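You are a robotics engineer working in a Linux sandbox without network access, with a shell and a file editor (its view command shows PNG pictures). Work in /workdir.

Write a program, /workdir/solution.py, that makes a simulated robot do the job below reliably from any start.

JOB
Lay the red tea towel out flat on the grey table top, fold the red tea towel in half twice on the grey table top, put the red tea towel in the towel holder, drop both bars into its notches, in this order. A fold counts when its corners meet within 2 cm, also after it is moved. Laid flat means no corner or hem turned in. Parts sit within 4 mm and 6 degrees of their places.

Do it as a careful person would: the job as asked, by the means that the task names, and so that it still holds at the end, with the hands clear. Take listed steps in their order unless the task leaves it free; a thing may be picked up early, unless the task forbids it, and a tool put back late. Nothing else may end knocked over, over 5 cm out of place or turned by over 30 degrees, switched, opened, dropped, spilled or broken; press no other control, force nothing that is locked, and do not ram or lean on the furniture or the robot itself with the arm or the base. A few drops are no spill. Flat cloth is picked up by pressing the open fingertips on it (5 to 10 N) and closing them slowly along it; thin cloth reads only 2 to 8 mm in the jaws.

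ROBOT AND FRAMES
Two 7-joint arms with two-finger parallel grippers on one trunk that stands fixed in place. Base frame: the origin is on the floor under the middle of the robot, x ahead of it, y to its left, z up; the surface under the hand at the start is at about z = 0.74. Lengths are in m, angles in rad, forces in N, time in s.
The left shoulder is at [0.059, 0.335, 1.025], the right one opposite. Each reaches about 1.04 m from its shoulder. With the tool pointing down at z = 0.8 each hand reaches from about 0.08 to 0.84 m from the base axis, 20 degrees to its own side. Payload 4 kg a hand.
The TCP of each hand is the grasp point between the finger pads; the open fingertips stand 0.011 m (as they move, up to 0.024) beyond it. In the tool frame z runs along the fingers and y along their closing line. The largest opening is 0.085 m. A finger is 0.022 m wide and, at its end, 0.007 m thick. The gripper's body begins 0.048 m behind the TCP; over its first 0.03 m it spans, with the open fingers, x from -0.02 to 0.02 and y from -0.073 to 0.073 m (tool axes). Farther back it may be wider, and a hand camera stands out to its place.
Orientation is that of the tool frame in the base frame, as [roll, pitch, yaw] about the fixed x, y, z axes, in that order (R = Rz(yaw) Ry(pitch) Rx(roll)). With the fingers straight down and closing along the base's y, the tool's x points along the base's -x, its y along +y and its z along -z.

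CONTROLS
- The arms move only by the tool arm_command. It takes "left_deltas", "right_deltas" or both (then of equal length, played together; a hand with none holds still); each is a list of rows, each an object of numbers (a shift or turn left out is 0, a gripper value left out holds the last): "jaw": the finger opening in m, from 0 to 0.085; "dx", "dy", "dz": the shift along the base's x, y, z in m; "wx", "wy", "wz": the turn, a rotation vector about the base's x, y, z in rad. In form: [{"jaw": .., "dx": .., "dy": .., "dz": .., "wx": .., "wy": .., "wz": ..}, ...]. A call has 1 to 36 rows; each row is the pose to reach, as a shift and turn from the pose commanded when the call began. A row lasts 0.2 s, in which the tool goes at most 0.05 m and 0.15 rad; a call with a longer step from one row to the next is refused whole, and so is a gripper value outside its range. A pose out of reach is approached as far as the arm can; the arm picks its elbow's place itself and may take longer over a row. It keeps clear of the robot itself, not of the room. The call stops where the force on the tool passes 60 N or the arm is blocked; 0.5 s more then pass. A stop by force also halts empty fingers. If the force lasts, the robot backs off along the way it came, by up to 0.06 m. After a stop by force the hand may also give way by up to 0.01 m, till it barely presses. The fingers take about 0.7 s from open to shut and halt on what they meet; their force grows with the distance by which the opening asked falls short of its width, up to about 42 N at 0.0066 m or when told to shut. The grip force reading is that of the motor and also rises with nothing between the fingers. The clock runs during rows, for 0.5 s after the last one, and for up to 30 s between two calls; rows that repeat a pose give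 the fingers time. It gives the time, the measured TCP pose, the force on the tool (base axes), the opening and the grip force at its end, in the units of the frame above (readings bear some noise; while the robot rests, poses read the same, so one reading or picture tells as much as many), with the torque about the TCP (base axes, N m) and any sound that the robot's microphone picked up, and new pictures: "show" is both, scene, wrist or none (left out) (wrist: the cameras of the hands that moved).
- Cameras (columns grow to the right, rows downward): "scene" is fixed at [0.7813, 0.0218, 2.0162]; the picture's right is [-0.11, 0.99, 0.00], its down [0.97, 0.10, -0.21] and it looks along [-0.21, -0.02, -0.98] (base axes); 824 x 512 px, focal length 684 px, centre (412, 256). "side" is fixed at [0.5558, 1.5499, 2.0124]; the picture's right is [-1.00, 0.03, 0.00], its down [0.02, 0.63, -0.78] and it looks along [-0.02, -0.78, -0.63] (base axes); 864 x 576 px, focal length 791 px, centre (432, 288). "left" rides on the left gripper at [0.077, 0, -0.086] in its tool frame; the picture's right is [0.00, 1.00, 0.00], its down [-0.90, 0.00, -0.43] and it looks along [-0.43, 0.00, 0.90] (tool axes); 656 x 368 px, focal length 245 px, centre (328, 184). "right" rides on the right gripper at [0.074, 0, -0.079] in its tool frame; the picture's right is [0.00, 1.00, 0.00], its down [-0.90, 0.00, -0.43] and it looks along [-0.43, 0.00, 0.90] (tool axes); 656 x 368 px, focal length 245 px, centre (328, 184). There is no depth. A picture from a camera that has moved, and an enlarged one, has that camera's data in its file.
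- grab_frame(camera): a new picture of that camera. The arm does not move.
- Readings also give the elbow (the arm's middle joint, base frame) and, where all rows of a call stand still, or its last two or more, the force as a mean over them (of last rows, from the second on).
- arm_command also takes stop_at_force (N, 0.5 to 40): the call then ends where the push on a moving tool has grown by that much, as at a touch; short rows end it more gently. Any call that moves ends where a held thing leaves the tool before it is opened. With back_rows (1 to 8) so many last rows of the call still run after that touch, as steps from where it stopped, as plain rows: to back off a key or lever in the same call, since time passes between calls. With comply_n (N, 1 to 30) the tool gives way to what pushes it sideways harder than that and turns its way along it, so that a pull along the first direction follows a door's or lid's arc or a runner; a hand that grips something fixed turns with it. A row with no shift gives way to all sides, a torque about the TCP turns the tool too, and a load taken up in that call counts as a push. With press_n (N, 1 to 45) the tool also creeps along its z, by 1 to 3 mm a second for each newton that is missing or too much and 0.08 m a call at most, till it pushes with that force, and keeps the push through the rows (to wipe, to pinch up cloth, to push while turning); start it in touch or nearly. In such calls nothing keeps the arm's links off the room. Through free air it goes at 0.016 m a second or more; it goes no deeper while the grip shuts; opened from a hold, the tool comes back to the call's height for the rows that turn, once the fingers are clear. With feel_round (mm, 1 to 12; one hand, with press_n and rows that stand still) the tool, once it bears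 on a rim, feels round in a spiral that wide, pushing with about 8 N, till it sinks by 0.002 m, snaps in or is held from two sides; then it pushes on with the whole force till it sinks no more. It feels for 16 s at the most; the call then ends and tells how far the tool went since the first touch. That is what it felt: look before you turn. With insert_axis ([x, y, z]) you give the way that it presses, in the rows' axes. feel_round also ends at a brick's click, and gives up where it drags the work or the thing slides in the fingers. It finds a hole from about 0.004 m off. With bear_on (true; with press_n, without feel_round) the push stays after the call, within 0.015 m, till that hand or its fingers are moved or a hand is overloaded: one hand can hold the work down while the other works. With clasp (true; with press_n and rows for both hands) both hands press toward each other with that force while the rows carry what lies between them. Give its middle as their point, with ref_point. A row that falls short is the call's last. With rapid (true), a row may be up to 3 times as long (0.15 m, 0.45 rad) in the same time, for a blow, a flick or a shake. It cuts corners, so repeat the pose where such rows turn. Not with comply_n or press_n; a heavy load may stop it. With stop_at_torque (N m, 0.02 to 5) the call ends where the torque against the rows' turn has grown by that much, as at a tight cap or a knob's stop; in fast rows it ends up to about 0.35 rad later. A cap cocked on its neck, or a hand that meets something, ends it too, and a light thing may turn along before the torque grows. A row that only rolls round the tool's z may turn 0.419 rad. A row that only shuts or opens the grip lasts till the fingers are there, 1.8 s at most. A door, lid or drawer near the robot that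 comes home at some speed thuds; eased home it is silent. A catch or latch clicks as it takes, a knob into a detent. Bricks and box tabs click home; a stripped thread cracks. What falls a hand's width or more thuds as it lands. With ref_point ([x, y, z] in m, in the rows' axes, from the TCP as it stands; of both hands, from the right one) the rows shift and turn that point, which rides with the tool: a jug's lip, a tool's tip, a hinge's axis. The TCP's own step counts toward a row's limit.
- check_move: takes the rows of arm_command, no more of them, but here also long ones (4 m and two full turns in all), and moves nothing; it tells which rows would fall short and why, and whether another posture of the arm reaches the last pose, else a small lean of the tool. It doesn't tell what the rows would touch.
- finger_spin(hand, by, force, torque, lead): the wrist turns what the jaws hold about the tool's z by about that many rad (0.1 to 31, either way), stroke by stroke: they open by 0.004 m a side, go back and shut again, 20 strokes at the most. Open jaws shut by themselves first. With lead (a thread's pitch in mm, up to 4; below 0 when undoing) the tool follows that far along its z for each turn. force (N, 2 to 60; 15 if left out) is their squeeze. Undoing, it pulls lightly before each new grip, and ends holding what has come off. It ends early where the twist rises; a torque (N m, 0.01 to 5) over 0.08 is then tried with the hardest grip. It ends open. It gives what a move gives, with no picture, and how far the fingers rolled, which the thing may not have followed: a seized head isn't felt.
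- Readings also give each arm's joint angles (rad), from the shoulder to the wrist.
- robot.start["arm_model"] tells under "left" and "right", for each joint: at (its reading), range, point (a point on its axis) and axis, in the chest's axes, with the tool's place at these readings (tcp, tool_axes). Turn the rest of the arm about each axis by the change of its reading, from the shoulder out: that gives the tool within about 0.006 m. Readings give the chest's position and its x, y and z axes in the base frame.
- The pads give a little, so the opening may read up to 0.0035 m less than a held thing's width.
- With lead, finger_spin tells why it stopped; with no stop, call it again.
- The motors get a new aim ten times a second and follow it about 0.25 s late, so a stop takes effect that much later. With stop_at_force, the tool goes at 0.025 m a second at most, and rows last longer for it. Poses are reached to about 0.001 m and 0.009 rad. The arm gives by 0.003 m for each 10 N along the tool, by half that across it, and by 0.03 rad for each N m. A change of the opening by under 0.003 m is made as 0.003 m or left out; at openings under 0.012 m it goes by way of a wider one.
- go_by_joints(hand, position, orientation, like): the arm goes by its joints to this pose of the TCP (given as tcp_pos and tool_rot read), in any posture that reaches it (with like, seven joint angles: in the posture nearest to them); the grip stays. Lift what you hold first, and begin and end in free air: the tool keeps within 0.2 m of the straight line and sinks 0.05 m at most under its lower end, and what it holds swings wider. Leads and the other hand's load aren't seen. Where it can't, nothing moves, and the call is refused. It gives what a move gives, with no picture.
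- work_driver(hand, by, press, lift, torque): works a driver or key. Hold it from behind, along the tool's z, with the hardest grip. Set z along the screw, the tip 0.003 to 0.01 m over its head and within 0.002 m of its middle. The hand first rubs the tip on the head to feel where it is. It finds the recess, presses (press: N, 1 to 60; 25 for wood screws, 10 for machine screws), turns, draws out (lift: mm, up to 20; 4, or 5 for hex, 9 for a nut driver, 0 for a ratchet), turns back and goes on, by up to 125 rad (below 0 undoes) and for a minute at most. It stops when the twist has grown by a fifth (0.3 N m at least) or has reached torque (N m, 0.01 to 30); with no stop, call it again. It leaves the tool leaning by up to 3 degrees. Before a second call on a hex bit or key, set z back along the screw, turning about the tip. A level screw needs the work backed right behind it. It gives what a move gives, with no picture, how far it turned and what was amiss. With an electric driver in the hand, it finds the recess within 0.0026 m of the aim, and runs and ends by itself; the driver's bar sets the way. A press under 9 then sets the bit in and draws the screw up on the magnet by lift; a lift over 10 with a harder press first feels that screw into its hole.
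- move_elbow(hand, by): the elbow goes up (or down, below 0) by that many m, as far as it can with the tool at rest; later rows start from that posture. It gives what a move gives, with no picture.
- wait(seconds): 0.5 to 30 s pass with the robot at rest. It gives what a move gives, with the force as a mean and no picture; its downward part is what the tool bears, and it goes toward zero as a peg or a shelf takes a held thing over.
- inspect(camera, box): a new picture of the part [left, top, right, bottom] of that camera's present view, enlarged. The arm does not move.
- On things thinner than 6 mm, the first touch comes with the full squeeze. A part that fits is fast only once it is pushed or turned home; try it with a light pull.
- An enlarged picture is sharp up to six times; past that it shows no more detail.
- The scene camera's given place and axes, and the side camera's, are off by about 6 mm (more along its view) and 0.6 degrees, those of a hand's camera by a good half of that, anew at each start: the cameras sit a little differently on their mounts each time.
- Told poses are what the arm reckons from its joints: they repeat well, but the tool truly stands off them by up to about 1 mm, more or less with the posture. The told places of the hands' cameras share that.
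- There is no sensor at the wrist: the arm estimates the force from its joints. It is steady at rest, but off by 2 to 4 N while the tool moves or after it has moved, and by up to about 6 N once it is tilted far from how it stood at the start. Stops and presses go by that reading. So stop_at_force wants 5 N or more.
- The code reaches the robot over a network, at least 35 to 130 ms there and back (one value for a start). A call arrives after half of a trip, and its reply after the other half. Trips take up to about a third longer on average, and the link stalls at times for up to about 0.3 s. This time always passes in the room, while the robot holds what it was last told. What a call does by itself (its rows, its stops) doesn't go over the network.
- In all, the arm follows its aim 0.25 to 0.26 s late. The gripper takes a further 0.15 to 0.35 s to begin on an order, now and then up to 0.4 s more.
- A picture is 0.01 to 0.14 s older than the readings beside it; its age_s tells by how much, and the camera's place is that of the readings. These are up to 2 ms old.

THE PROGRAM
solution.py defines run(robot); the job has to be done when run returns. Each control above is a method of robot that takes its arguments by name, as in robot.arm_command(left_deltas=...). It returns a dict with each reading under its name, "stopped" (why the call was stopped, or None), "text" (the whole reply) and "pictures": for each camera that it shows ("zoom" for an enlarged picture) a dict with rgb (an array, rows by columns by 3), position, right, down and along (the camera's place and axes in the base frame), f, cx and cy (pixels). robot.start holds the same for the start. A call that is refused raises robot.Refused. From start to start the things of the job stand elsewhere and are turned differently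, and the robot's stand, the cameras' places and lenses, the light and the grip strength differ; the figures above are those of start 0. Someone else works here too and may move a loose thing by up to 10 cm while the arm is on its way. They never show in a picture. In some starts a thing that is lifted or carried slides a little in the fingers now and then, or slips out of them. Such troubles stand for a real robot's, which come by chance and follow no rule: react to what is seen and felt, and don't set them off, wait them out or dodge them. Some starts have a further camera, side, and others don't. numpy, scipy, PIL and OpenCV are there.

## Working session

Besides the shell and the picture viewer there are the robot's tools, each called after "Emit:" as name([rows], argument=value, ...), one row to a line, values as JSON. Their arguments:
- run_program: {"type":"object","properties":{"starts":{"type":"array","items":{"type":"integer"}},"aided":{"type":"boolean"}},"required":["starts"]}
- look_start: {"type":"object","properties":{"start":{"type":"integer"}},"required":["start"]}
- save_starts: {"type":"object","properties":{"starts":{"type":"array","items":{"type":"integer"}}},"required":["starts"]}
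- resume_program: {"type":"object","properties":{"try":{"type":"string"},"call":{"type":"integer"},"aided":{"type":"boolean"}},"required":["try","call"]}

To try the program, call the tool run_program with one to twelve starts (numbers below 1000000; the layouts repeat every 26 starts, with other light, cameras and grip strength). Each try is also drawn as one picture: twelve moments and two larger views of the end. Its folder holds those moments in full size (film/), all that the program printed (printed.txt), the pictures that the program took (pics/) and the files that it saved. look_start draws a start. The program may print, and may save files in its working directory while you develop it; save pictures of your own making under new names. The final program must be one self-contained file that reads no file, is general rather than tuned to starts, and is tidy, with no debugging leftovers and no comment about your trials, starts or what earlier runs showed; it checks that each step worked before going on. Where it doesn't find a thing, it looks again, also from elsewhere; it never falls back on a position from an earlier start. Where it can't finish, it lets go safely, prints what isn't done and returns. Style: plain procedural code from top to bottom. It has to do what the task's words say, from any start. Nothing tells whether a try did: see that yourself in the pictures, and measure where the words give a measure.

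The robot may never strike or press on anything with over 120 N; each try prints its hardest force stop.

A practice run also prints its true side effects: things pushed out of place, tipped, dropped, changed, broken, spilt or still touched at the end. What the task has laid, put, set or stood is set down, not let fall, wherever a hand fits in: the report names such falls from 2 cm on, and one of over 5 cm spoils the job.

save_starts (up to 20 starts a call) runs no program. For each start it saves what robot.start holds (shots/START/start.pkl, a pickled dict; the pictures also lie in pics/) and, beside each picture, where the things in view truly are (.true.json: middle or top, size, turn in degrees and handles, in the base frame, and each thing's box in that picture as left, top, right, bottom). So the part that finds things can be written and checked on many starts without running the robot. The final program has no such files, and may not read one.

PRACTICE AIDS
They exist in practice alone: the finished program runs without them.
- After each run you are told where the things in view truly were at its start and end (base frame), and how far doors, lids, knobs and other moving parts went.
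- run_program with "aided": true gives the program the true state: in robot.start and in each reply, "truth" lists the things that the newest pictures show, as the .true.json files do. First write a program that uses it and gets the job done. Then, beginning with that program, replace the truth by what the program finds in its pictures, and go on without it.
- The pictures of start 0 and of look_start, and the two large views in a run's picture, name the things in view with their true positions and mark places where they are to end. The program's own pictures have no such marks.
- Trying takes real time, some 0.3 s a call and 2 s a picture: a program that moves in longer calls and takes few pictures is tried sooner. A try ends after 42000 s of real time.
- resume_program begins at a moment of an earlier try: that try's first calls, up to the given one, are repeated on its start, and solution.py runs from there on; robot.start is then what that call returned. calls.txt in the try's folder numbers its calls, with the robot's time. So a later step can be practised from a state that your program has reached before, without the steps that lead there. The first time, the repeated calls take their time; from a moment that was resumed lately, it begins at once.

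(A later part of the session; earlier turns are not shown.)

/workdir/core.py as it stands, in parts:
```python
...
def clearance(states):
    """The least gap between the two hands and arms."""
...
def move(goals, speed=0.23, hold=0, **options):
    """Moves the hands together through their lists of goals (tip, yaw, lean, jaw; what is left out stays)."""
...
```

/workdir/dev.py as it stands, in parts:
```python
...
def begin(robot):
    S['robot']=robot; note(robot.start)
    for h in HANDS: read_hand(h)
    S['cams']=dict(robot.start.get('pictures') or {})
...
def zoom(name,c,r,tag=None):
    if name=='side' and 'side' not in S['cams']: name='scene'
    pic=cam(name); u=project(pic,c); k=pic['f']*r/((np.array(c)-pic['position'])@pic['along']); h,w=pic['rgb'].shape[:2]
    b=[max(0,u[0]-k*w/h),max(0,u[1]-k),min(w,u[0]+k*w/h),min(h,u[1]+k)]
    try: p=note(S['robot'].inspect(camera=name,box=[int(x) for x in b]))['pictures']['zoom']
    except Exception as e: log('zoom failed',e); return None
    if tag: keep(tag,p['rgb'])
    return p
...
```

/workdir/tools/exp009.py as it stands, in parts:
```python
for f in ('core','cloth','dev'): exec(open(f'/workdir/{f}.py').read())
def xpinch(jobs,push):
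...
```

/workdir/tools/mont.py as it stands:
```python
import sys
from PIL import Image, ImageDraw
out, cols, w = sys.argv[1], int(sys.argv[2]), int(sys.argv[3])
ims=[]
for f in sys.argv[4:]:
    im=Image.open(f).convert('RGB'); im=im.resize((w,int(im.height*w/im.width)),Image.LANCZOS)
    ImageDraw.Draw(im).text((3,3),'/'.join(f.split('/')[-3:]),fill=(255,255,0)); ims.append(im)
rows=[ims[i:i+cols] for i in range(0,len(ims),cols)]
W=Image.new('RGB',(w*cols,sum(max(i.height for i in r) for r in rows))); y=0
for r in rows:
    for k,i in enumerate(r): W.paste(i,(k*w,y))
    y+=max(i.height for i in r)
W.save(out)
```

```bash
cd /workdir/runs; for s in 7 9 11 18; do echo == $s; grep -B5 '^FLAT' 028_start$s/log.txt | grep -E '^ +\[\[' | cut -c1-140;  grep -A2 '^FOLD1' 028_start$s/log.txt | grep -E '^ +\[\[' | cut -c1-140; done;  sed -n '/^FOLD1/,$p' 028_start18/log.txt | grep -E '^(\[| +\[\[)' | cut -c1-160; python3 ../tools/mont.py /tmp/m.jpg 3 600 028_start18/v14_measure.jpg 028_start18/v18_stack.jpg 028_start18/v19_stack.jpg 028_start18/v20_stack.jpg 028_start7/v1[0-9]_measure.jpg
```

```text
== 7
       [[0.726, -0.208, 0.752], [0.383, -0.188, 0.747], [0.395, 0.295, 0.741], [0.734, 0.272, 0.741]] 0.99 0.754 
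       [[0.375, -0.216, 0.741], [0.377, -0.201, 0.75], [0.371, 0.281, 0.755], [0.379, 0.274, 0.753]] 0.5 0.758 
== 9
       [[0.77, 0.102, 0.743], [0.419, 0.096, 0.741], [0.415, -0.389, 0.744], [0.762, -0.386, 0.754]] 0.99 0.754 
== 11
       [[0.726, 0.105, 0.747], [0.386, 0.094, 0.743], [0.382, -0.392, 0.741], [0.727, -0.378, 0.755]] 0.99 0.755 
       [[0.372, 0.109, 0.741], [0.38, 0.096, 0.745], [0.373, -0.389, 0.742], [0.374, -0.387, 0.741]] 0.51 0.753 
== 18
       [[0.508, -0.049, 0.745], [0.857, -0.025, 0.748], [0.825, 0.46, 0.75], [0.486, 0.433, 0.749]] 0.98 0.757 
       [[0.466, -0.033, 0.749], [0.47, -0.033, 0.741], [0.47, 0.463, 0.741], [0.471, 0.449, 0.752]] 0.5 0.754 
[survey] t=160.3 real=973 l:[0.594, 0.368, 1.103] y90 w=0.0853 F=[1.1, 1.0, -1.1] r:[0.558, 0.03, 1.098] y270 w=0.0853 F=[0.5, 0.3, 0.7]
       [[0.466, -0.033, 0.749], [0.47, -0.033, 0.741], [0.47, 0.463, 0.741], [0.471, 0.449, 0.752]] 0.5 0.754 
[shut] t=178.7 real=1107 l:[0.62, 0.211, 0.743] y180 w=0.0088 F=[0.5, -1.4, 8.0] r:[0.493, 0.213, 0.746] y180 w=0.0071 F=[-1.0, 2.7, 8.0]
       [[0.46, -0.004, 0.749], [0.465, -0.004, 0.741], [0.477, 0.438, 0.741], [0.475, 0.421, 0.752]] 0.45 0.768 
[fold2] t=184.2 real=1165 l:[0.507, 0.286, 1.034] y270 w=0.0082 F=[0.2, 1.6, 0.8] r:[0.506, 0.159, 1.032] y270 w=0.0031 F=[-0.7, 1.0, -0.3]
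       [[0.524, 0.137, 0.815], [0.51, 0.159, 0.797], [0.505, 0.152, 0.795], [0.501, 0.141, 0.818]] 0.05 1.055 
[fold2] t=186.8 real=1191 l:[0.393, 0.286, 0.89] y270 w=0.0082 F=[2.6, -0.6, 0.0] r:[0.394, 0.162, 0.89] y270 w=0.0031 F=[-0.7, 1.1, -0.2]
       [[0.409, 0.135, 0.673], [0.399, 0.158, 0.654], [0.395, 0.151, 0.653], [0.388, 0.14, 0.677]] 0.05 0.913 
[fold2] t=191.0 real=1241 l:[0.759, 0.143, 0.754] y225 w=0.0082 F=[0.3, 2.0, 0.5] r:[0.672, 0.055, 0.757] y225 w=0.0037 F=[-3.4, 1.5, 5.3]
       [[0.505, 0.174, 0.741], [0.506, 0.201, 0.742], [0.498, 0.197, 0.741], [0.508, 0.181, 0.751]] 0.24 0.78 
[stack] t=203.4 real=1289 l:[0.514, 0.461, 0.991] y225 w=0.0299 F=[0.3, 0.0, 1.6] r:[0.59, 0.153, 0.941] y225 w=0.0853 F=[-0.1, 0.6, 0.4]
       [[0.507, 0.17, 0.741], [0.507, 0.197, 0.742], [0.499, 0.193, 0.741], [0.509, 0.177, 0.751]] 0.26 0.765 
[shut] t=209.2 real=1331 l:[0.514, 0.461, 0.991] y225 w=0.0299 F=[0.0, -1.0, -0.6] r:[0.717, 0.097, 0.746] y226 w=0.0041 F=[2.4, -1.7, 7.4]
       [[0.509, 0.168, 0.741], [0.51, 0.195, 0.742], [0.502, 0.191, 0.741], [0.512, 0.175, 0.751]] 0.24 0.776 
[carry] t=211.9 real=1363 l:[0.514, 0.461, 0.991] y225 w=0.0299 F=[-0.1, 0.1, 0.6] r:[0.76, -0.011, 0.805] y213 w=0.0037 F=[-0.3, 0.8, 0.3]
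       [[0.58, 0.085, 0.741], [0.586, 0.112, 0.742], [0.578, 0.108, 0.741], [0.585, 0.091, 0.752]] 0.22 0.829 
[carry] t=214.6 real=1399 l:[0.514, 0.461, 0.991] y225 w=0.0299 F=[-0.3, 0.2, 2.5] r:[0.743, -0.158, 0.809] y190 w=0.0037 F=[-0.2, 0.6, 1.0]
       [[0.616, 0.012, 0.741], [0.632, 0.034, 0.742], [0.624, 0.034, 0.741], [0.624, 0.014, 0.752]] 0.22 0.846 
[carry] t=217.9 real=1439 l:[0.514, 0.461, 0.991] y225 w=0.0299 F=[-0.3, 1.0, 2.6] r:[0.717, -0.366, 0.766] y179 w=0.0037 F=[1.0, 1.3, 0.1]
       [[0.62, -0.157, 0.749], [0.635, -0.142, 0.751], [0.627, -0.142, 0.75], [0.626, -0.166, 0.761]] 0.23 0.803 
[in] t=222.1 real=1465 l:[0.514, 0.461, 0.991] y225 w=0.0299 F=[0.5, 0.1, 1.6] r:[0.706, -0.274, 0.953] y180 w=0.0853 F=[-0.2, -0.7, 0.1]
       [[0.62, -0.157, 0.749], [0.636, -0.142, 0.751], [0.627, -0.142, 0.75], [0.626, -0.166, 0.761]] 0.25 0.778 
[end] t=222.1 real=1465 l:[0.514, 0.461, 0.991] y225 w=0.0299 F=[0.5, 0.1, 1.6] r:[0.706, -0.274, 0.953] y180 w=0.0853 F=[-0.2, -0.7, 0.1]
       [[0.62, -0.157, 0.749], [0.636, -0.142, 0.751], [0.627, -0.142, 0.75], [0.626, -0.166, 0.761]] 0.25 0.778 
```

View /tmp/m.jpg

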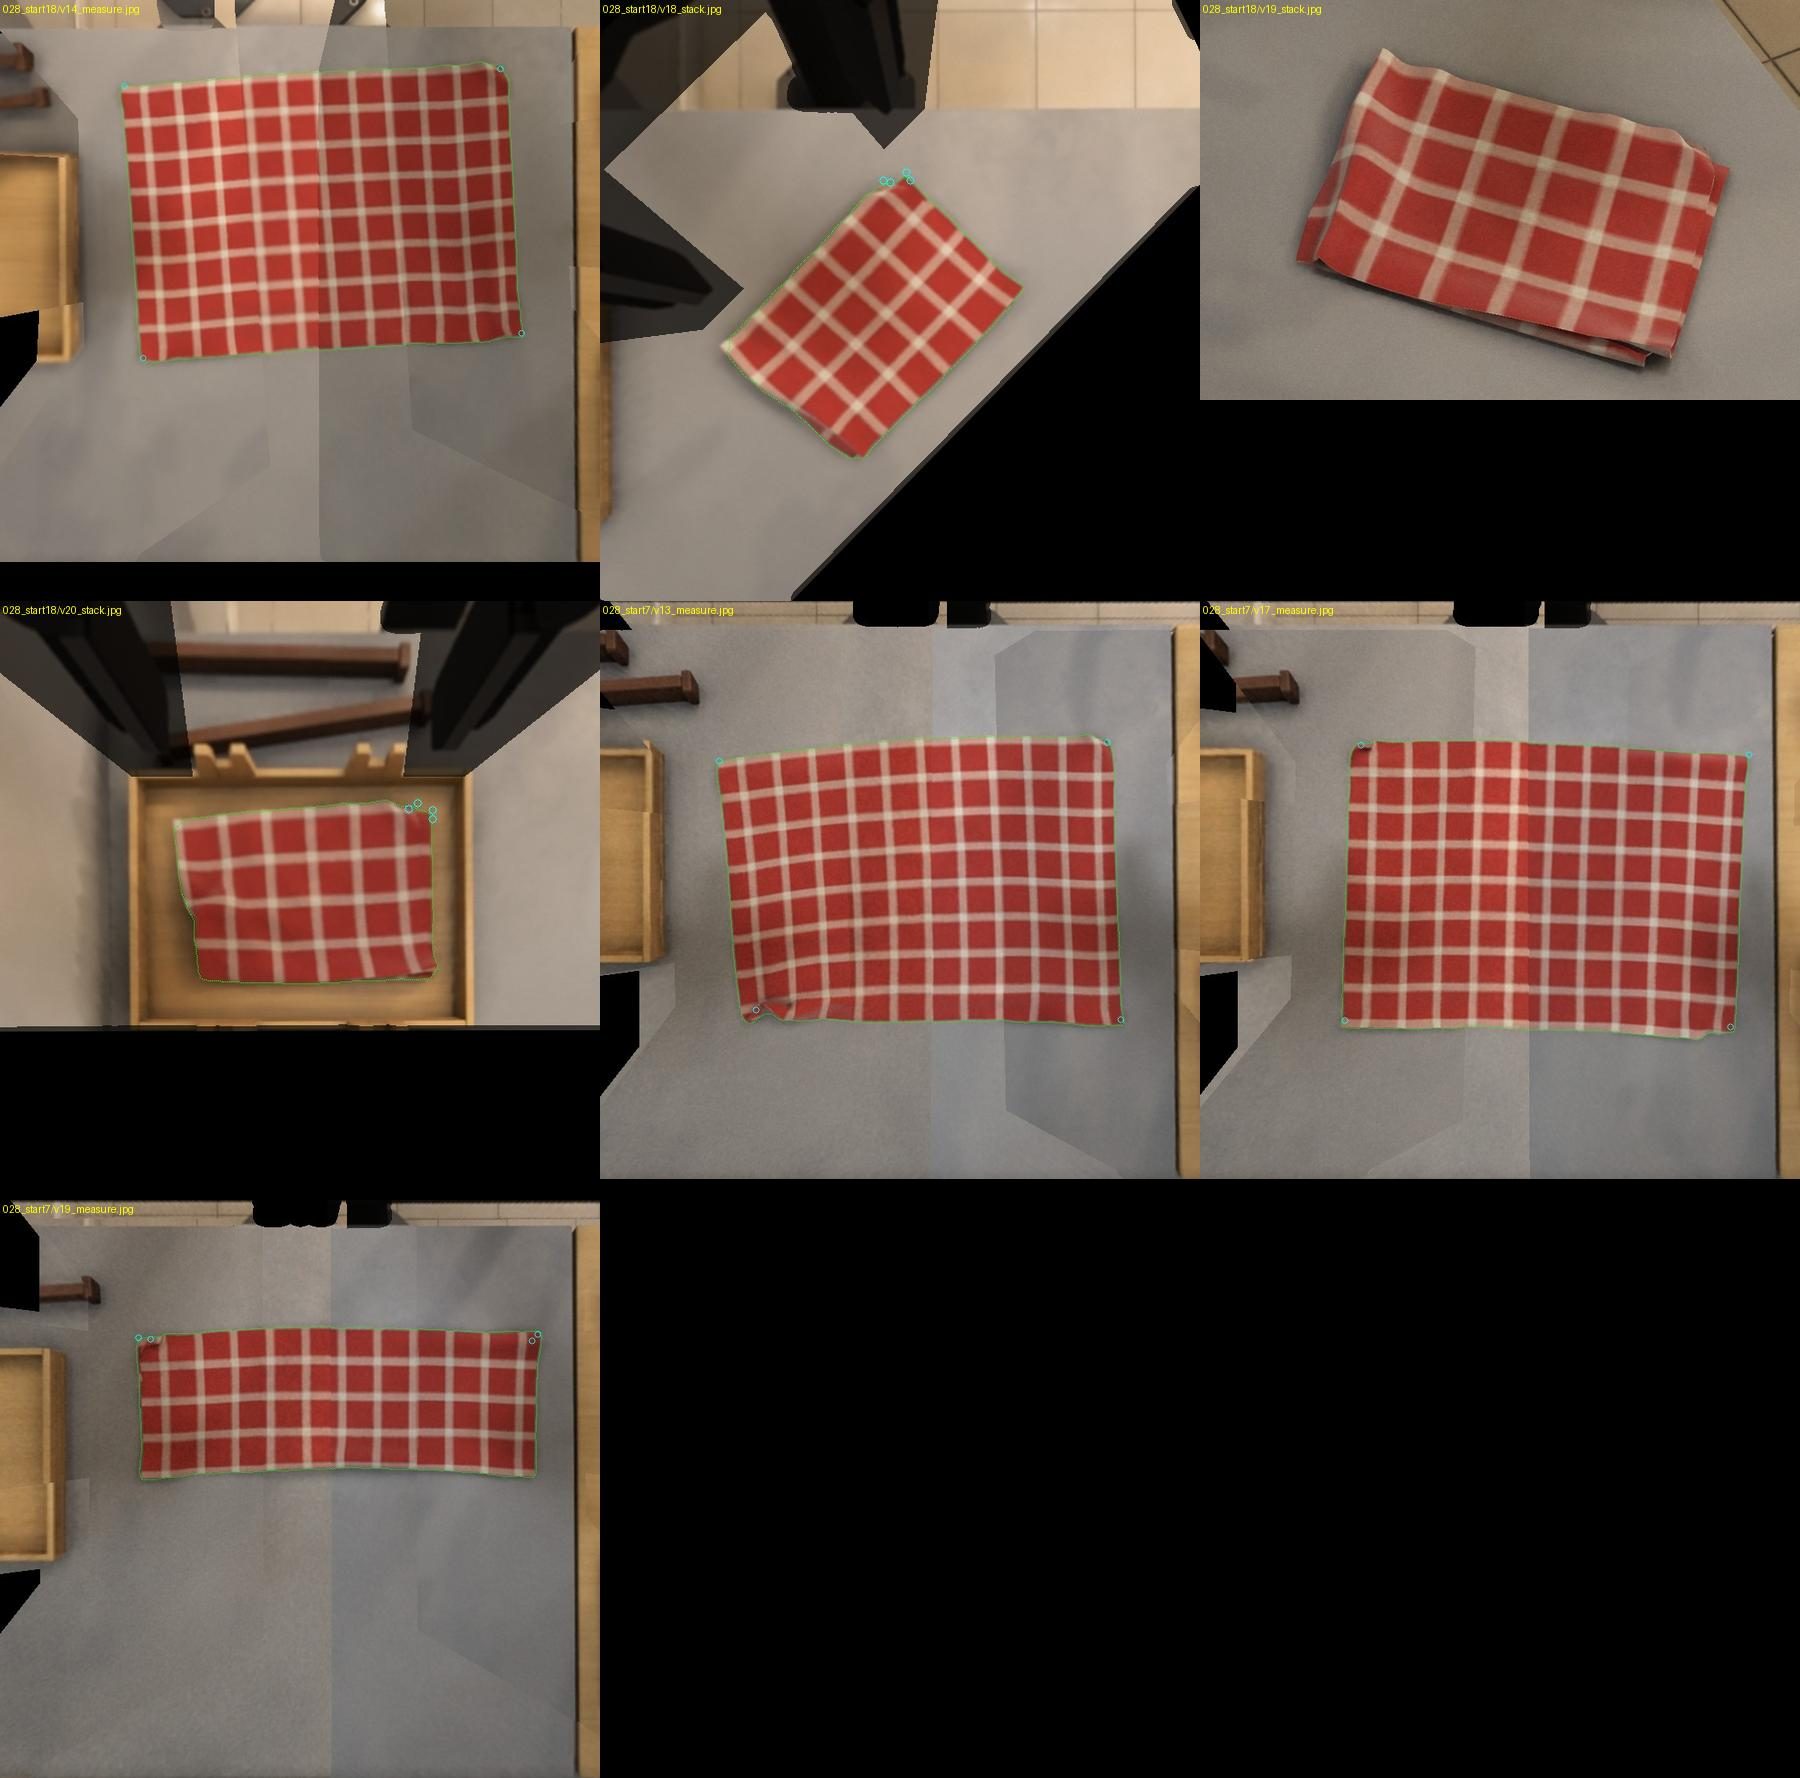

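```bash
cd /workdir
cat > solution.py <<'EOF'
for f in ('core','find','cloth','fold','bars','main','dev'): exec(open(f'/workdir/{f}.py').read())
def run(robot):
    begin(robot)
    for y,outer in ((0.18,'left'),(-0.18,'right')):
        inner=OTHER[outer]; yaw={outer:math.pi,inner:2*math.pi if inner=='right' else 0.0}
        move({h:{'tip':at([0.45,SIDE[h]*0.22],0.2),'lean':(0,0),'yaw':math.pi} for h in HANDS})
        move({inner:{'tip':at([0.4,0.0],0.2)},outer:{'tip':at([0.62,SIDE[outer]*0.3],0.2)}})
        move({inner:{'yaw':yaw[inner],'jaw':0.03},outer:{'jaw':0.03}})
        for a,b in ((0,0),(0.1,0.1),(0,0.2),(0.15,0.15),(0.1,0.3),(-0.2,0.5)):
            move({outer:{'tip':at([0.63,y],0.15),'lean':(-a,0)},inner:{'tip':at([0.41,y],0.15),'lean':(b,0)}})
            rows=[{'dx':0.005*k} for k in range(1,31)]
            r=robot.check_move(**{inner+'_deltas':rows})
            gaps_=[round(clearance({outer:S[outer],inner:{**S[inner],'tip':S[inner]['tip']+[0.22-s,0,0]}}),3) for s in (0.14,0.13,0.12)]
            log(y,a,b,gaps_,r['text'][:230].replace('\n',' '))
        if y>0:
            move({outer:{'tip':at([0.63,y],0.15),'lean':(-0.1,0)},inner:{'tip':at([0.47,y],0.15),'lean':(0.1,0)}})
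            zoom('side',at([0.55,y],0.28),0.2,'hands')
        move({inner:{'tip':at([0.4,0.0],0.2),'lean':(0,0)},outer:{'tip':at([0.62,SIDE[outer]*0.3],0.2),'lean':(0,0)}})
        move({inner:{'yaw':math.pi}})
EOF
```

```text
(no output)
```

Emit:
run_program(starts=[0], aided=true)

```text
start 0: the program crashed; ended at 12 s after 3 calls; force stops 0; side effects: none; picture: runs/029_start0/film.png
truly, at the start (base frame, m): red tea towel middle [0.424, 0.136, 0.764], its own corners [[0.403, 0.217, 0.745], [0.323, 0.13, 0.741], [0.355, 0.019, 0.758], [0.584, 0.217, 0.746]], 20% lying open; grey table top top [0.578, 0.026, 0.74], turned -90.0 degrees; towel holder top [0.518, -0.274, 0.748], turned -90.0 degrees; dark wooden bar middle [0.284, -0.263, 0.751], turned -5.0 degrees; dark wooden bar middle [0.341, -0.274, 0.751], turned -180.0 degrees; towel holder middle [0.518, -0.274, 0.77], turned -90.0 degrees
truly, at the end (base frame, m): red tea towel middle [0.424, 0.136, 0.764], its own corners [[0.403, 0.217, 0.745], [0.323, 0.13, 0.741], [0.355, 0.019, 0.758], [0.584, 0.217, 0.746]], 20% lying open; grey table top top [0.578, 0.026, 0.74], turned -90.0 degrees; towel holder top [0.518, -0.274, 0.748], turned -90.0 degrees; dark wooden bar middle [0.284, -0.263, 0.751], turned -5.0 degrees; dark wooden bar middle [0.341, -0.274, 0.751], turned -180.0 degrees; towel holder middle [0.518, -0.274, 0.77], turned -90.0 degrees
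Traceback (most recent call last):
  File "solution.py", line 10, in run
    move({outer:{'tip':at([0.63,y],0.15),'lean':(-a,0)},inner:{'tip':at([0.41,y],0.15),'lean':(b,0)}})
    ~~~~^^^^^^^^^^^^^^^^^^^^^^^^^^^^^^^^^^^^^^^^^^^^^^^^^^^^^^^^^^^^^^^^^^^^^^^^^^^^^^^^^^^^^^^^^^^^^^
  File "<string>", line 247, in move
  File "<string>", line 184, in play
<run_path>.Retry: the hands would meet
```

```bash
cd /workdir/runs/029_start0; cut -c1-300 log.txt; ls *.jpg
```

```text
   tight -0.0054 4 5ls: cannot access '*.jpg': No such file or directory
```

```bash
cd /workdir; ls; wc -l *.py; cat core.py
```

```text
bars.py
cloth.py
core.py
dev.py
find.py
fold.py
main.py
pics
runs
shots
solution.py
start0
tools
  168 bars.py
  394 cloth.py
  432 core.py
   77 dev.py
  113 find.py
  124 fold.py
   47 main.py
   19 solution.py
 1374 total
import math

import cv2
import numpy as np
from scipy import ndimage, optimize
from scipy.spatial.transform import Rotation

HANDS = ("left", "right")
OTHER = {"left": "right", "right": "left"}
SIDE = {"left": 1.0, "right": -1.0}
SHOULDER = {"left": np.array([0.06, 0.333, 1.025]), "right": np.array([0.06, -0.333, 1.025])}
UPPER_ARM, FOREARM, WRIST_TO_TIP, TCP_TO_TIP = 0.4208, 0.3143, 0.3335, 0.024
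HAND_BALLS = np.array([[0, -0.02, -0.02, 0.02], [0, 0.02, -0.02, 0.02], [0, -0.045, -0.075, 0.027], [0, 0.045, -0.075, 0.027],
                       [0, 0, -0.12, 0.04], [0, 0, -0.17, 0.042], [0, 0, -0.22, 0.045], [0, 0, -0.275, 0.046], [0.076, 0, -0.12, 0.023],
                       [0.047, -0.025, -0.18, 0.026], [0.047, 0.025, -0.18, 0.026], [-0.046, 0, -0.128, 0.027]])
CAMERA = np.array([0.076, 0.0, -0.107])
DOWN = np.diag([-1.0, 1.0, -1.0])
UP = np.array([0.0, 0.0, 1.0])
TOP = 0.74
LONG, SHORT = 0.50, 0.345
HOLDER, RIM, NOTCH_AT, NOTCH_FLOOR = np.array([0.252, 0.332]), 0.029, 0.07, 0.046
BAR, SHAFT, CAP, CARRY = 0.28, 0.014, 0.022, 0.09
EVERYWHERE = (np.array([0.15, -1.1]), np.array([1.15, 0.7]))
S = {"mount": {hand: np.zeros(6) for hand in HANDS}, "calibrated": False}


class Trouble(Exception):
    """The job cannot go on."""


class Retry(Exception):
    """A step went wrong and has to begin again with a new look."""


# ---------------------------------------------------------------- geometry

def norm(v):
    return float(np.linalg.norm(v))


def unit(v):
    v = np.asarray(v, float)
    return v / (norm(v) + 1e-12)


def along(angle):
    return np.array([np.cos(angle), np.sin(angle)])


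def heading(v):
    return math.atan2(v[1], v[0])


def across(v):
    return np.array([-v[1], v[0]])


def wrap(angle, period=2 * math.pi):
    return (angle + period / 2) % period - period / 2


def at(xy, height):
    """The point that lies so high over the table top."""
    return np.array([xy[0], xy[1], TOP + height])


def turn(vector):
    return Rotation.from_rotvec(vector).as_matrix()


def turn_vector(matrix):
    return Rotation.from_matrix(matrix).as_rotvec()


def tool_axes(yaw, lean):
    """Fingers down, turned by yaw (0: camera toward the robot), then leant so that they point along lean."""
    return turn([lean[1], -lean[0], 0.0]) @ turn([0.0, 0.0, yaw]) @ DOWN


# ---------------------------------------------------------------- reach

def posture(hand, tip, axes):
    """Shoulder-to-wrist distance, wrist bend and the elbow's place, with the elbow up."""
    z = axes[:, 2]
    wrist = tip - WRIST_TO_TIP * z - SHOULDER[hand]
    span = norm(wrist)
    rise = math.acos(np.clip((UPPER_ARM ** 2 + span ** 2 - FOREARM ** 2) / (2 * UPPER_ARM * span), -1, 1))
    out = wrist / span
    elbow = UPPER_ARM * (math.cos(rise) * out + math.sin(rise) * unit(UP - out[2] * out))
    return span, math.acos(np.clip(unit(wrist - elbow) @ z, -1, 1)), SHOULDER[hand] + elbow


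def clearance(states):
    """The least gap between the two hands and arms."""
    balls = []
    for hand in HANDS:
        tip, axes = states[hand]["tip"], tool_axes(states[hand]["yaw"], states[hand]["lean"])
        elbow = posture(hand, tip, axes)[2]
        arm = np.vstack([np.linspace(tip - WRIST_TO_TIP * axes[:, 2], elbow, 7), np.linspace(elbow, SHOULDER[hand], 8)])
        balls.append((np.vstack([tip + HAND_BALLS[:, :3] @ axes.T, arm]), np.r_[HAND_BALLS[:, 3], [0.048] * len(arm)]))
    (p, r), (q, s) = balls
    return float(np.min(np.linalg.norm(p[:, None] - q, axis=2) - r[:, None] - s))


def reach_lean(hand, tip, lean=(0.0, 0.0), way=None, most=1.6):
    """The lean nearest to the wished one, changed along way, with which the arm reaches tip; None if none does."""
    outward = unit((tip - SHOULDER[hand])[:2])
    way = outward if way is None else way * np.sign(way @ outward + 1e-9)
    lean = np.asarray(lean, float)
    sign = -1.0 if posture(hand, tip, tool_axes(0.0, lean))[0] < 0.275 else 1.0
    for extra in np.arange(0.0, most, 0.02):
        span, bend, _ = posture(hand, tip, tool_axes(0.0, lean + sign * extra * way))
        if 0.275 <= span <= 0.712 and bend <= 1.9:
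            return lean + sign * extra * way
    return None


def yaw_room(hand, tip, yaw):
    """How far the last joint stays from its ends."""
    return math.pi - abs(yaw - heading(tip - SHOULDER[hand]) - math.pi)


def pick_yaw(hand, tip, closing, near=None, then=()):
    """A yaw that shuts the fingers along closing and leaves room for the later (tip, turn) pairs."""
    near = S[hand]["yaw"] if near is None else near
    first = wrap(heading(closing) - math.pi / 2, math.pi)

    def cost(yaw):
        room = min([yaw_room(hand, tip, yaw)] + [yaw_room(hand, p, yaw + by) for p, by in then])
        return abs(yaw - near) + 40 * max(0.0, 0.3 - room)

    return min((first + k * math.pi for k in range(-1, 4)), key=cost)


# ---------------------------------------------------------------- moving

def note(reply, zoomed=None):
    """Keeps the newest readings, and corrects the hand cameras' pictures by what is known of their mounts."""
    if "left_tcp_pos" in reply:
        S["now"] = reply
    pics = reply.get("pictures") or {}
    for name, hand in (("left", "left"), ("right", "right"), ("zoom", zoomed)):
        if name in pics and hand in HANDS:
            pics[name] = {**remounted(pics[name], S["mount"][hand]), "jaw": width(hand)}
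    if "truth" in reply:
        S["truth"] = reply["truth"]
    return reply


def tool_pose(hand):
    now = S["now"]
    return np.array(now[hand + "_tcp_pos"], float), Rotation.from_euler("xyz", now[hand + "_tool_rot"]).as_matrix()


def tip_of(hand):
    tcp, axes = tool_pose(hand)
    return tcp + TCP_TO_TIP * axes[:, 2]


def width(hand):
    return S["now"][hand + "_width"]


def holds(hand):
    return S[hand]["jaw"] == 0.0 and width(hand) > 0.0005


def read_hand(hand):
    """Takes the hand's place, yaw and lean from the readings; the yaw's winding comes from the last joint."""
    axes = tool_pose(hand)[1]
    lean = unit(axes[:2, 2]) * math.acos(np.clip(-axes[2, 2], -1, 1))
    yaw = heading(tool_axes(0.0, lean).T @ axes[:, 1] * [-1, 1, 1]) - math.pi / 2
    about = heading(tip_of(hand) - SHOULDER[hand]) + math.pi - SIDE[hand] * S["now"][hand + "_joint angles"][6]
    about = S[hand]["yaw"] if hand in S else about
    S[hand] = {"tip": tip_of(hand), "yaw": about + wrap(yaw - about), "lean": lean, "jaw": S.get(hand, {}).get("jaw")}


def play(paths, **options):
    """Plays lists of hand states, one for each row, in as many calls as it takes."""
    count = len(next(iter(paths.values())))
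    gaps = [clearance({h: paths[h][i] if h in paths else S[h] for h in HANDS}) for i in range(count)]
    if min(gaps) < 0.03: log("   tight", min(gaps), int(np.argmin(gaps)), count)
    if min(gaps) < min(0.005, clearance(S) - 0.002):
        raise Retry("the hands would meet")
    size = math.ceil(count / math.ceil(count / 36))
    for first in range(0, count, size):
        rows = {}
        for hand, path in paths.items():
            tcp, axes = tool_pose(hand)
            rows[hand + "_deltas"] = []
            for state in path[first:first + size]:
                aim = tool_axes(state["yaw"], state["lean"])
                step = np.r_[state["tip"] - TCP_TO_TIP * aim[:, 2] - tcp, turn_vector(aim @ axes.T)]
                row = dict(zip(("dx", "dy", "dz", "wx", "wy", "wz"), map(float, step)))
                if state["jaw"] is not None:
                    row["jaw"] = float(state["jaw"])
                rows[hand + "_deltas"].append(row)
        last = first + size >= count
        reply = note(S["robot"].arm_command(**rows, **{k: v for k, v in options.items() if last or k != "show"}))
        for hand, path in paths.items():
            S[hand] = dict(path[min(first + size, count) - 1])
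            miss = norm(tip_of(hand) - S[hand]["tip"])
            if miss > 0.008 or reply["stopped"]:
                log("   off", hand, round(miss, 4), (reply["stopped"] or "")[:60], [x[:400] for x in reply["text"].split("\n") if "short" in x])
            read_hand(hand)
        if reply["stopped"] and "stop_at_force" in options and "left the tool" not in reply["stopped"]:
            break
        if reply["stopped"]:
            raise Retry(reply["stopped"])
    return reply


def between(hand, a, b, part):
    state = {k: a[k] + (b[k] - a[k]) * part for k in ("tip", "yaw", "lean")}
    lean = reach_lean(hand, state["tip"], state["lean"])
    state["lean"] = state["lean"] if lean is None else lean
    state["jaw"] = b["jaw"]
    return state


def row_load(a, b, speed):
    """The step from one hand state to the next, as a part of what one row may hold."""
    ra, rb = tool_axes(a["yaw"], a["lean"]), tool_axes(b["yaw"], b["lean"])
    shift = norm(b["tip"] - a["tip"] - TCP_TO_TIP * (rb[:, 2] - ra[:, 2]))
    return max(shift / (0.2 * speed), norm(turn_vector(rb @ ra.T)) / 0.14)


def move(goals, speed=0.23, hold=0, **options):
    """Moves the hands together through their lists of goals (tip, yaw, lean, jaw; what is left out stays)."""
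    goals = {h: g if isinstance(g, list) else [g] for h, g in goals.items()}
    ends = {h: dict(S[h]) for h in goals}
    paths = {h: [dict(S[h])] for h in goals}
    for leg in range(max(len(g) for g in goals.values())):
        starts = ends
        ends = {h: {**starts[h], **(g[leg] if leg < len(g) else {})} for h, g in goals.items()}
        for end in ends.values():
            end["tip"], end["lean"] = np.asarray(end["tip"], float), np.asarray(end["lean"], float)
        parts = np.linspace(0.0, 1.0, 13)
        fine = {h: [paths[h][-1]] + [between(h, starts[h], ends[h], p) for p in parts[1:]] for h in goals}
        loads = np.max([[row_load(a, b, speed) for a, b in zip(f, f[1:])] for f in fine.values()], axis=0)
        total = np.r_[0.0, np.cumsum(loads + 1e-6)]
        for place in np.interp(np.linspace(0.0, total[-1], math.ceil(total[-1]) + 1)[1:], total, range(13)):
            i = min(int(place), 11)
            for h, f in fine.items():
                state = {k: f[i][k] + (f[i + 1][k] - f[i][k]) * (place - i) for k in ("tip", "yaw", "lean")}
                paths[h].append({**state, "jaw": ends[h]["jaw"]})
    return play({h: p[1:] + [p[-1]] * hold for h, p in paths.items()}, **options)


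# ---------------------------------------------------------------- seeing

def project(pic, points):
    d = np.asarray(points, float) - pic["position"]
    depth = np.maximum(d @ pic["along"], 1e-6)
    return np.stack([pic["cx"] + pic["f"] * (d @ pic["right"]) / depth, pic["cy"] + pic["f"] * (d @ pic["down"]) / depth], -1)


def on_plane(pic, pixels, z):
    px = np.asarray(pixels, float)
    ray = pic["along"] + ((px[..., :1] - pic["cx"]) * pic["right"] + (px[..., 1:] - pic["cy"]) * pic["down"]) / pic["f"]
    return pic["position"] + ray * (z - pic["position"][2]) / ray[..., 2:]


def remounted(pic, fix):
    """The picture with its camera shifted and turned a little, both in the camera's own axes."""
    axes = np.array([pic["right"], pic["down"], pic["along"]], float)
    return {**pic, "position": pic["position"] + fix[:3] @ axes, **dict(zip(("right", "down", "along"), turn(fix[3:]) @ axes))}


def grab(camera):
    return note(S["robot"].grab_frame(camera=camera))["pictures"][camera]


def enlarged(hand, pic, points):
    """A new, enlarged picture of the part of pic that holds the points."""
    px, size = project(pic, points), pic["rgb"].shape[1::-1]
    box = np.r_[np.clip(px.min(0), 0, np.subtract(size, 60)), np.clip(px.max(0), 60, size)]
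    return note(S["robot"].inspect(camera=hand, box=[int(v) for v in box]), hand)["pictures"]["zoom"]


def over(hand, xy, yaw, height, ahead=0.17):
    """The goal at which the hand's camera is so high over the table and sees xy a little ahead, leaning round it for reach."""
    outward = unit(xy - SHOULDER[hand][:2])
    for angle in sorted(np.arange(-0.5, 0.9, 0.02), key=abs):
        axes = tool_axes(yaw, angle * outward)
        ray = axes @ [-ahead, 0.0, 1.0]
        tip = at(xy, 0.0) + ray * height / ray[2] - axes @ CAMERA
        span, bend, _ = posture(hand, tip, axes)
        if 0.28 <= span <= 0.708 and bend <= 1.88:
            return {"tip": tip, "yaw": yaw, "lean": angle * outward}
    raise Retry("a place to be looked at is out of reach")


def look(goals):
    """Moves the hands to their goals and gives their cameras' pictures."""
    reply = move(goals, hold=1, show="wrist")
    return {h: reply["pictures"][h] if h in reply["pictures"] else grab(h) for h in goals}


def disc(radius):
    return cv2.getStructuringElement(cv2.MORPH_ELLIPSE, (2 * radius + 1, 2 * radius + 1))


def sample(pic, points):
    """The picture's colours at a grid of points, and which of them it shows clear of the hand's own fingers."""
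    px = (project(pic, points) - 0.5).astype(np.float32)
    rows, cols = pic["rgb"].shape[:2]
    shown = (px[..., 0] > 0) & (px[..., 0] < cols - 1) & (px[..., 1] > 0) & (px[..., 1] < rows - 1)
    if "jaw" in pic:
        u, v = np.abs(px[..., 0] - pic["cx"]) / pic["f"], (px[..., 1] - pic["cy"]) / pic["f"]
        gap = 4.0 * pic["jaw"]
        shown &= (v < 0.11) | (u > 0.12 + gap + 1.25 * (v - 0.11)) | ((u < gap - 0.05) & (v < 0.55))
    return cv2.remap(np.asarray(pic["rgb"], np.float32), px[..., 0], px[..., 1], cv2.INTER_LINEAR), shown


def from_above(pic, low, high, height, cell):
    """The picture redrawn on a level plane (rows along x, columns along y), and where it has something to show."""
    x, y = np.meshgrid(np.arange(low[0], high[0], cell), np.arange(low[1], high[1], cell), indexing="ij")
    return sample(pic, np.stack([x, y, np.full_like(x, TOP + height)], -1))


def tints(rgb, shown):
    """Redness, yellowness and brightness as logarithms, each against the grey of the table."""
    r, g, b = np.moveaxis(np.log(rgb + 6.0), -1, 0)
    red, yellow, light = r - g, g - b, g
    grey = shown & (red < 0.24) & (yellow < 0.3) & (light > np.percentile(light[shown], 90) - 0.7)
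    if grey.sum() < 50:
        grey = shown
    return [c - np.median(c[grey]) for c in (red, yellow, light)]


def cloth_view(pics, low, high, height=0.002, cell=0.001):
    """The towel seen from above in one or more pictures: its mask, its outline, and where nothing is known."""
    best = None
    for pic in pics:
        rgb, shown = from_above(pic, low, high, height, cell)
        if shown.sum() < 500:
            continue
        red, yellow, light = tints(cv2.GaussianBlur(rgb, (0, 0), 0.8), shown)
        dark = ((light < -0.8) & (red < 0.25)).astype(np.uint8)
        dark = cv2.dilate(cv2.morphologyEx(dark, cv2.MORPH_OPEN, disc(9)), disc(5))
        x, y = np.ogrid[low[0]:high[0]:cell, low[1]:high[1]:cell]
        range_ = np.sqrt((x - pic["position"][0]) ** 2 + (y - pic["position"][1]) ** 2 + (pic["position"][2] - TOP) ** 2)
        layer = np.dstack([np.where(shown & (dark == 0), 1.0 / range_, 0.0), red, yellow, light, rgb])
        best = layer if best is None else np.where(layer[..., :1] > best[..., :1], layer, best)
    if best is None:
        return None
    known, red, yellow, light = best[..., 0] > 0, best[..., 1], best[..., 2], best[..., 3]
    strong = (known & (red > 0.5) & (yellow < 0.3 * red)).astype(np.uint8)
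    strong = cv2.morphologyEx(strong, cv2.MORPH_OPEN, disc(2))
    pale = known & (red > 0.085) & (yellow < 0.6 * red + 0.06) & (cv2.dilate(strong, disc(13)) > 0)
    mask = cv2.morphologyEx(((strong > 0) | pale).astype(np.uint8), cv2.MORPH_OPEN, disc(1))
    mask = cv2.morphologyEx(np.pad(mask, 14), cv2.MORPH_CLOSE, disc(13))[14:-14, 14:-14].copy()
    contours = cv2.findContours(mask, cv2.RETR_EXTERNAL, cv2.CHAIN_APPROX_NONE)[0]
    contour = max(contours, key=cv2.contourArea, default=None)
    if contour is None or cv2.contourArea(contour) * cell ** 2 < 0.0006:
        return None
    mask = cv2.drawContours(np.zeros_like(mask), [contour], -1, 1, -1)
    cells = contour[:, 0, ::-1]
    edge = cv2.erode(np.pad(known, 1).astype(np.uint8), disc(5))[1:-1, 1:-1][cells[:, 0], cells[:, 1]] > 0
    ring = ndimage.gaussian_filter1d(cells * cell + low, 1.5, axis=0, mode="wrap")
    run = np.r_[0.0, np.cumsum(np.linalg.norm(np.diff(ring, axis=0), axis=1))]
    even = np.arange(0.0, run[-1], 0.001)
    outline = np.stack([np.interp(even, run, ring[:, k]) for k in (0, 1)], -1)
    free = np.interp(even, run, edge.astype(float)) > 0.99
    if np.sum(outline[:, 0] * np.roll(outline[:, 1], -1) - outline[:, 1] * np.roll(outline[:, 0], -1)) < 0:
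        outline, free = outline[::-1], free[::-1]
    return {"mask": mask, "known": known, "outline": outline, "free": free, "low": np.array(low), "cell": cell, "rgb": best[..., 4:],
            "red": red, "area": mask.sum() * cell ** 2, "middle": np.array(ndimage.center_of_mass(mask)) * cell + low}


def fit_line(points):
    """A point, the direction from the first point to the last, and the scatter about the line."""
    middle = points.mean(0)
    way = np.linalg.svd(points - middle, full_matrices=False)[2][0]
    way = way * np.sign(way @ (points[-1] - points[0]) + 1e-12)
    return middle, way, float(np.std((points - middle) @ across(way)))


def crossing(p, u, q, v):
    return p + u * ((q - p) @ across(v)) / (u @ across(v) + 1e-12)


def straight_run(view, index, step):
    """How many outline points on from index, in the sense of step, stay on one straight line."""
    line = view["outline"]
    points = line[(index + step * np.arange(8, min(640, len(line) // 2))) % len(line)]
    run = 0
    for n in range(12, len(points), 4):
        chord = unit(points[n] - points[0])
        if np.abs((points[:n] - points[0]) @ across(chord)).max() > 0.003 + 0.000018 * n:
            break
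        run = n
    return run + 8


def weave_match(view, xy, way, radius=0.033):
    """How the checks round xy run: the size of the number tells how plainly, its real part how well along and across way."""
    i, j = np.round((xy - view["low"]) / view["cell"]).astype(int)
    r = int(radius / view["cell"])
    box = np.s_[max(i - r, 0):max(i + r, 2), max(j - r, 0):max(j + r, 2)]
    inside = cv2.erode(view["mask"] & view["known"], disc(3))[box]
    if inside.sum() < 200:
        return 0j
    dx, dy = np.gradient(cv2.GaussianBlur(view["red"][box], (0, 0), 1.5))
    weight = (dx ** 2 + dy ** 2) * inside
    return np.sum(weight * np.exp(4j * (np.arctan2(dy, dx) - heading(way)))) / (weight.sum() + 1e-9)


def find_tips(view):
    """The pointed places of the outline, each with its two edges and whether it is a flat corner of the towel."""
    line, count = view["outline"], len(view["outline"])
    ahead, behind = np.roll(line, -22, 0) - line, line - np.roll(line, 22, 0)
    bend = np.arctan2(behind[:, 0] * ahead[:, 1] - behind[:, 1] * ahead[:, 0], np.sum(ahead * behind, 1))
    tips = []
    for i in np.flatnonzero((bend > 0.7) & (bend == ndimage.maximum_filter1d(bend, 41, mode="wrap"))):
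        if not view["free"][(i + np.arange(-20, 21)) % count].all():
            continue
        runs = [straight_run(view, i, s) for s in (1, -1)]
        (p, u, su), (q, v, sv) = (fit_line(line[(i + s * np.arange(8, np.clip(n - 10, 50, 80))) % count]) for s, n in zip((1, -1), runs))
        angle = math.acos(np.clip(u @ v, -1, 1))
        point = crossing(p, u, q, v) if 0.9 < angle < 2.3 else line[i]
        blunt = float(np.min(np.linalg.norm(line - point, axis=1)))
        point = point if blunt < 0.012 else line[i]
        inward = unit(unit(p - line[i]) + unit(q - line[i]))
        weave = weave_match(view, point + 0.05 * inward, along(heading(inward) + math.pi / 4))
        around = point + 0.08 * along(np.linspace(0.0, 2 * math.pi, 72, endpoint=False)).T
        bulk = 4 * np.mean(ndimage.map_coordinates(view["mask"], ((around - view["low"]) / view["cell"]).T, order=0))
        tips.append({"point": point, "inward": inward, "edges": (u, v), "angle": angle, "blunt": blunt, "weave": weave.real, "plain": abs(weave), "bulk": bulk,
                     "runs": [n * 0.001 for n in runs], "ends": [line[(i + s * n) % count] for s, n in zip((1, -1), runs)],
                     "clean": abs(angle - math.pi / 2) < 0.27 and blunt < 0.01 and max(su, sv) < 0.0017 and weave.real > 0.42})
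    return tips
```

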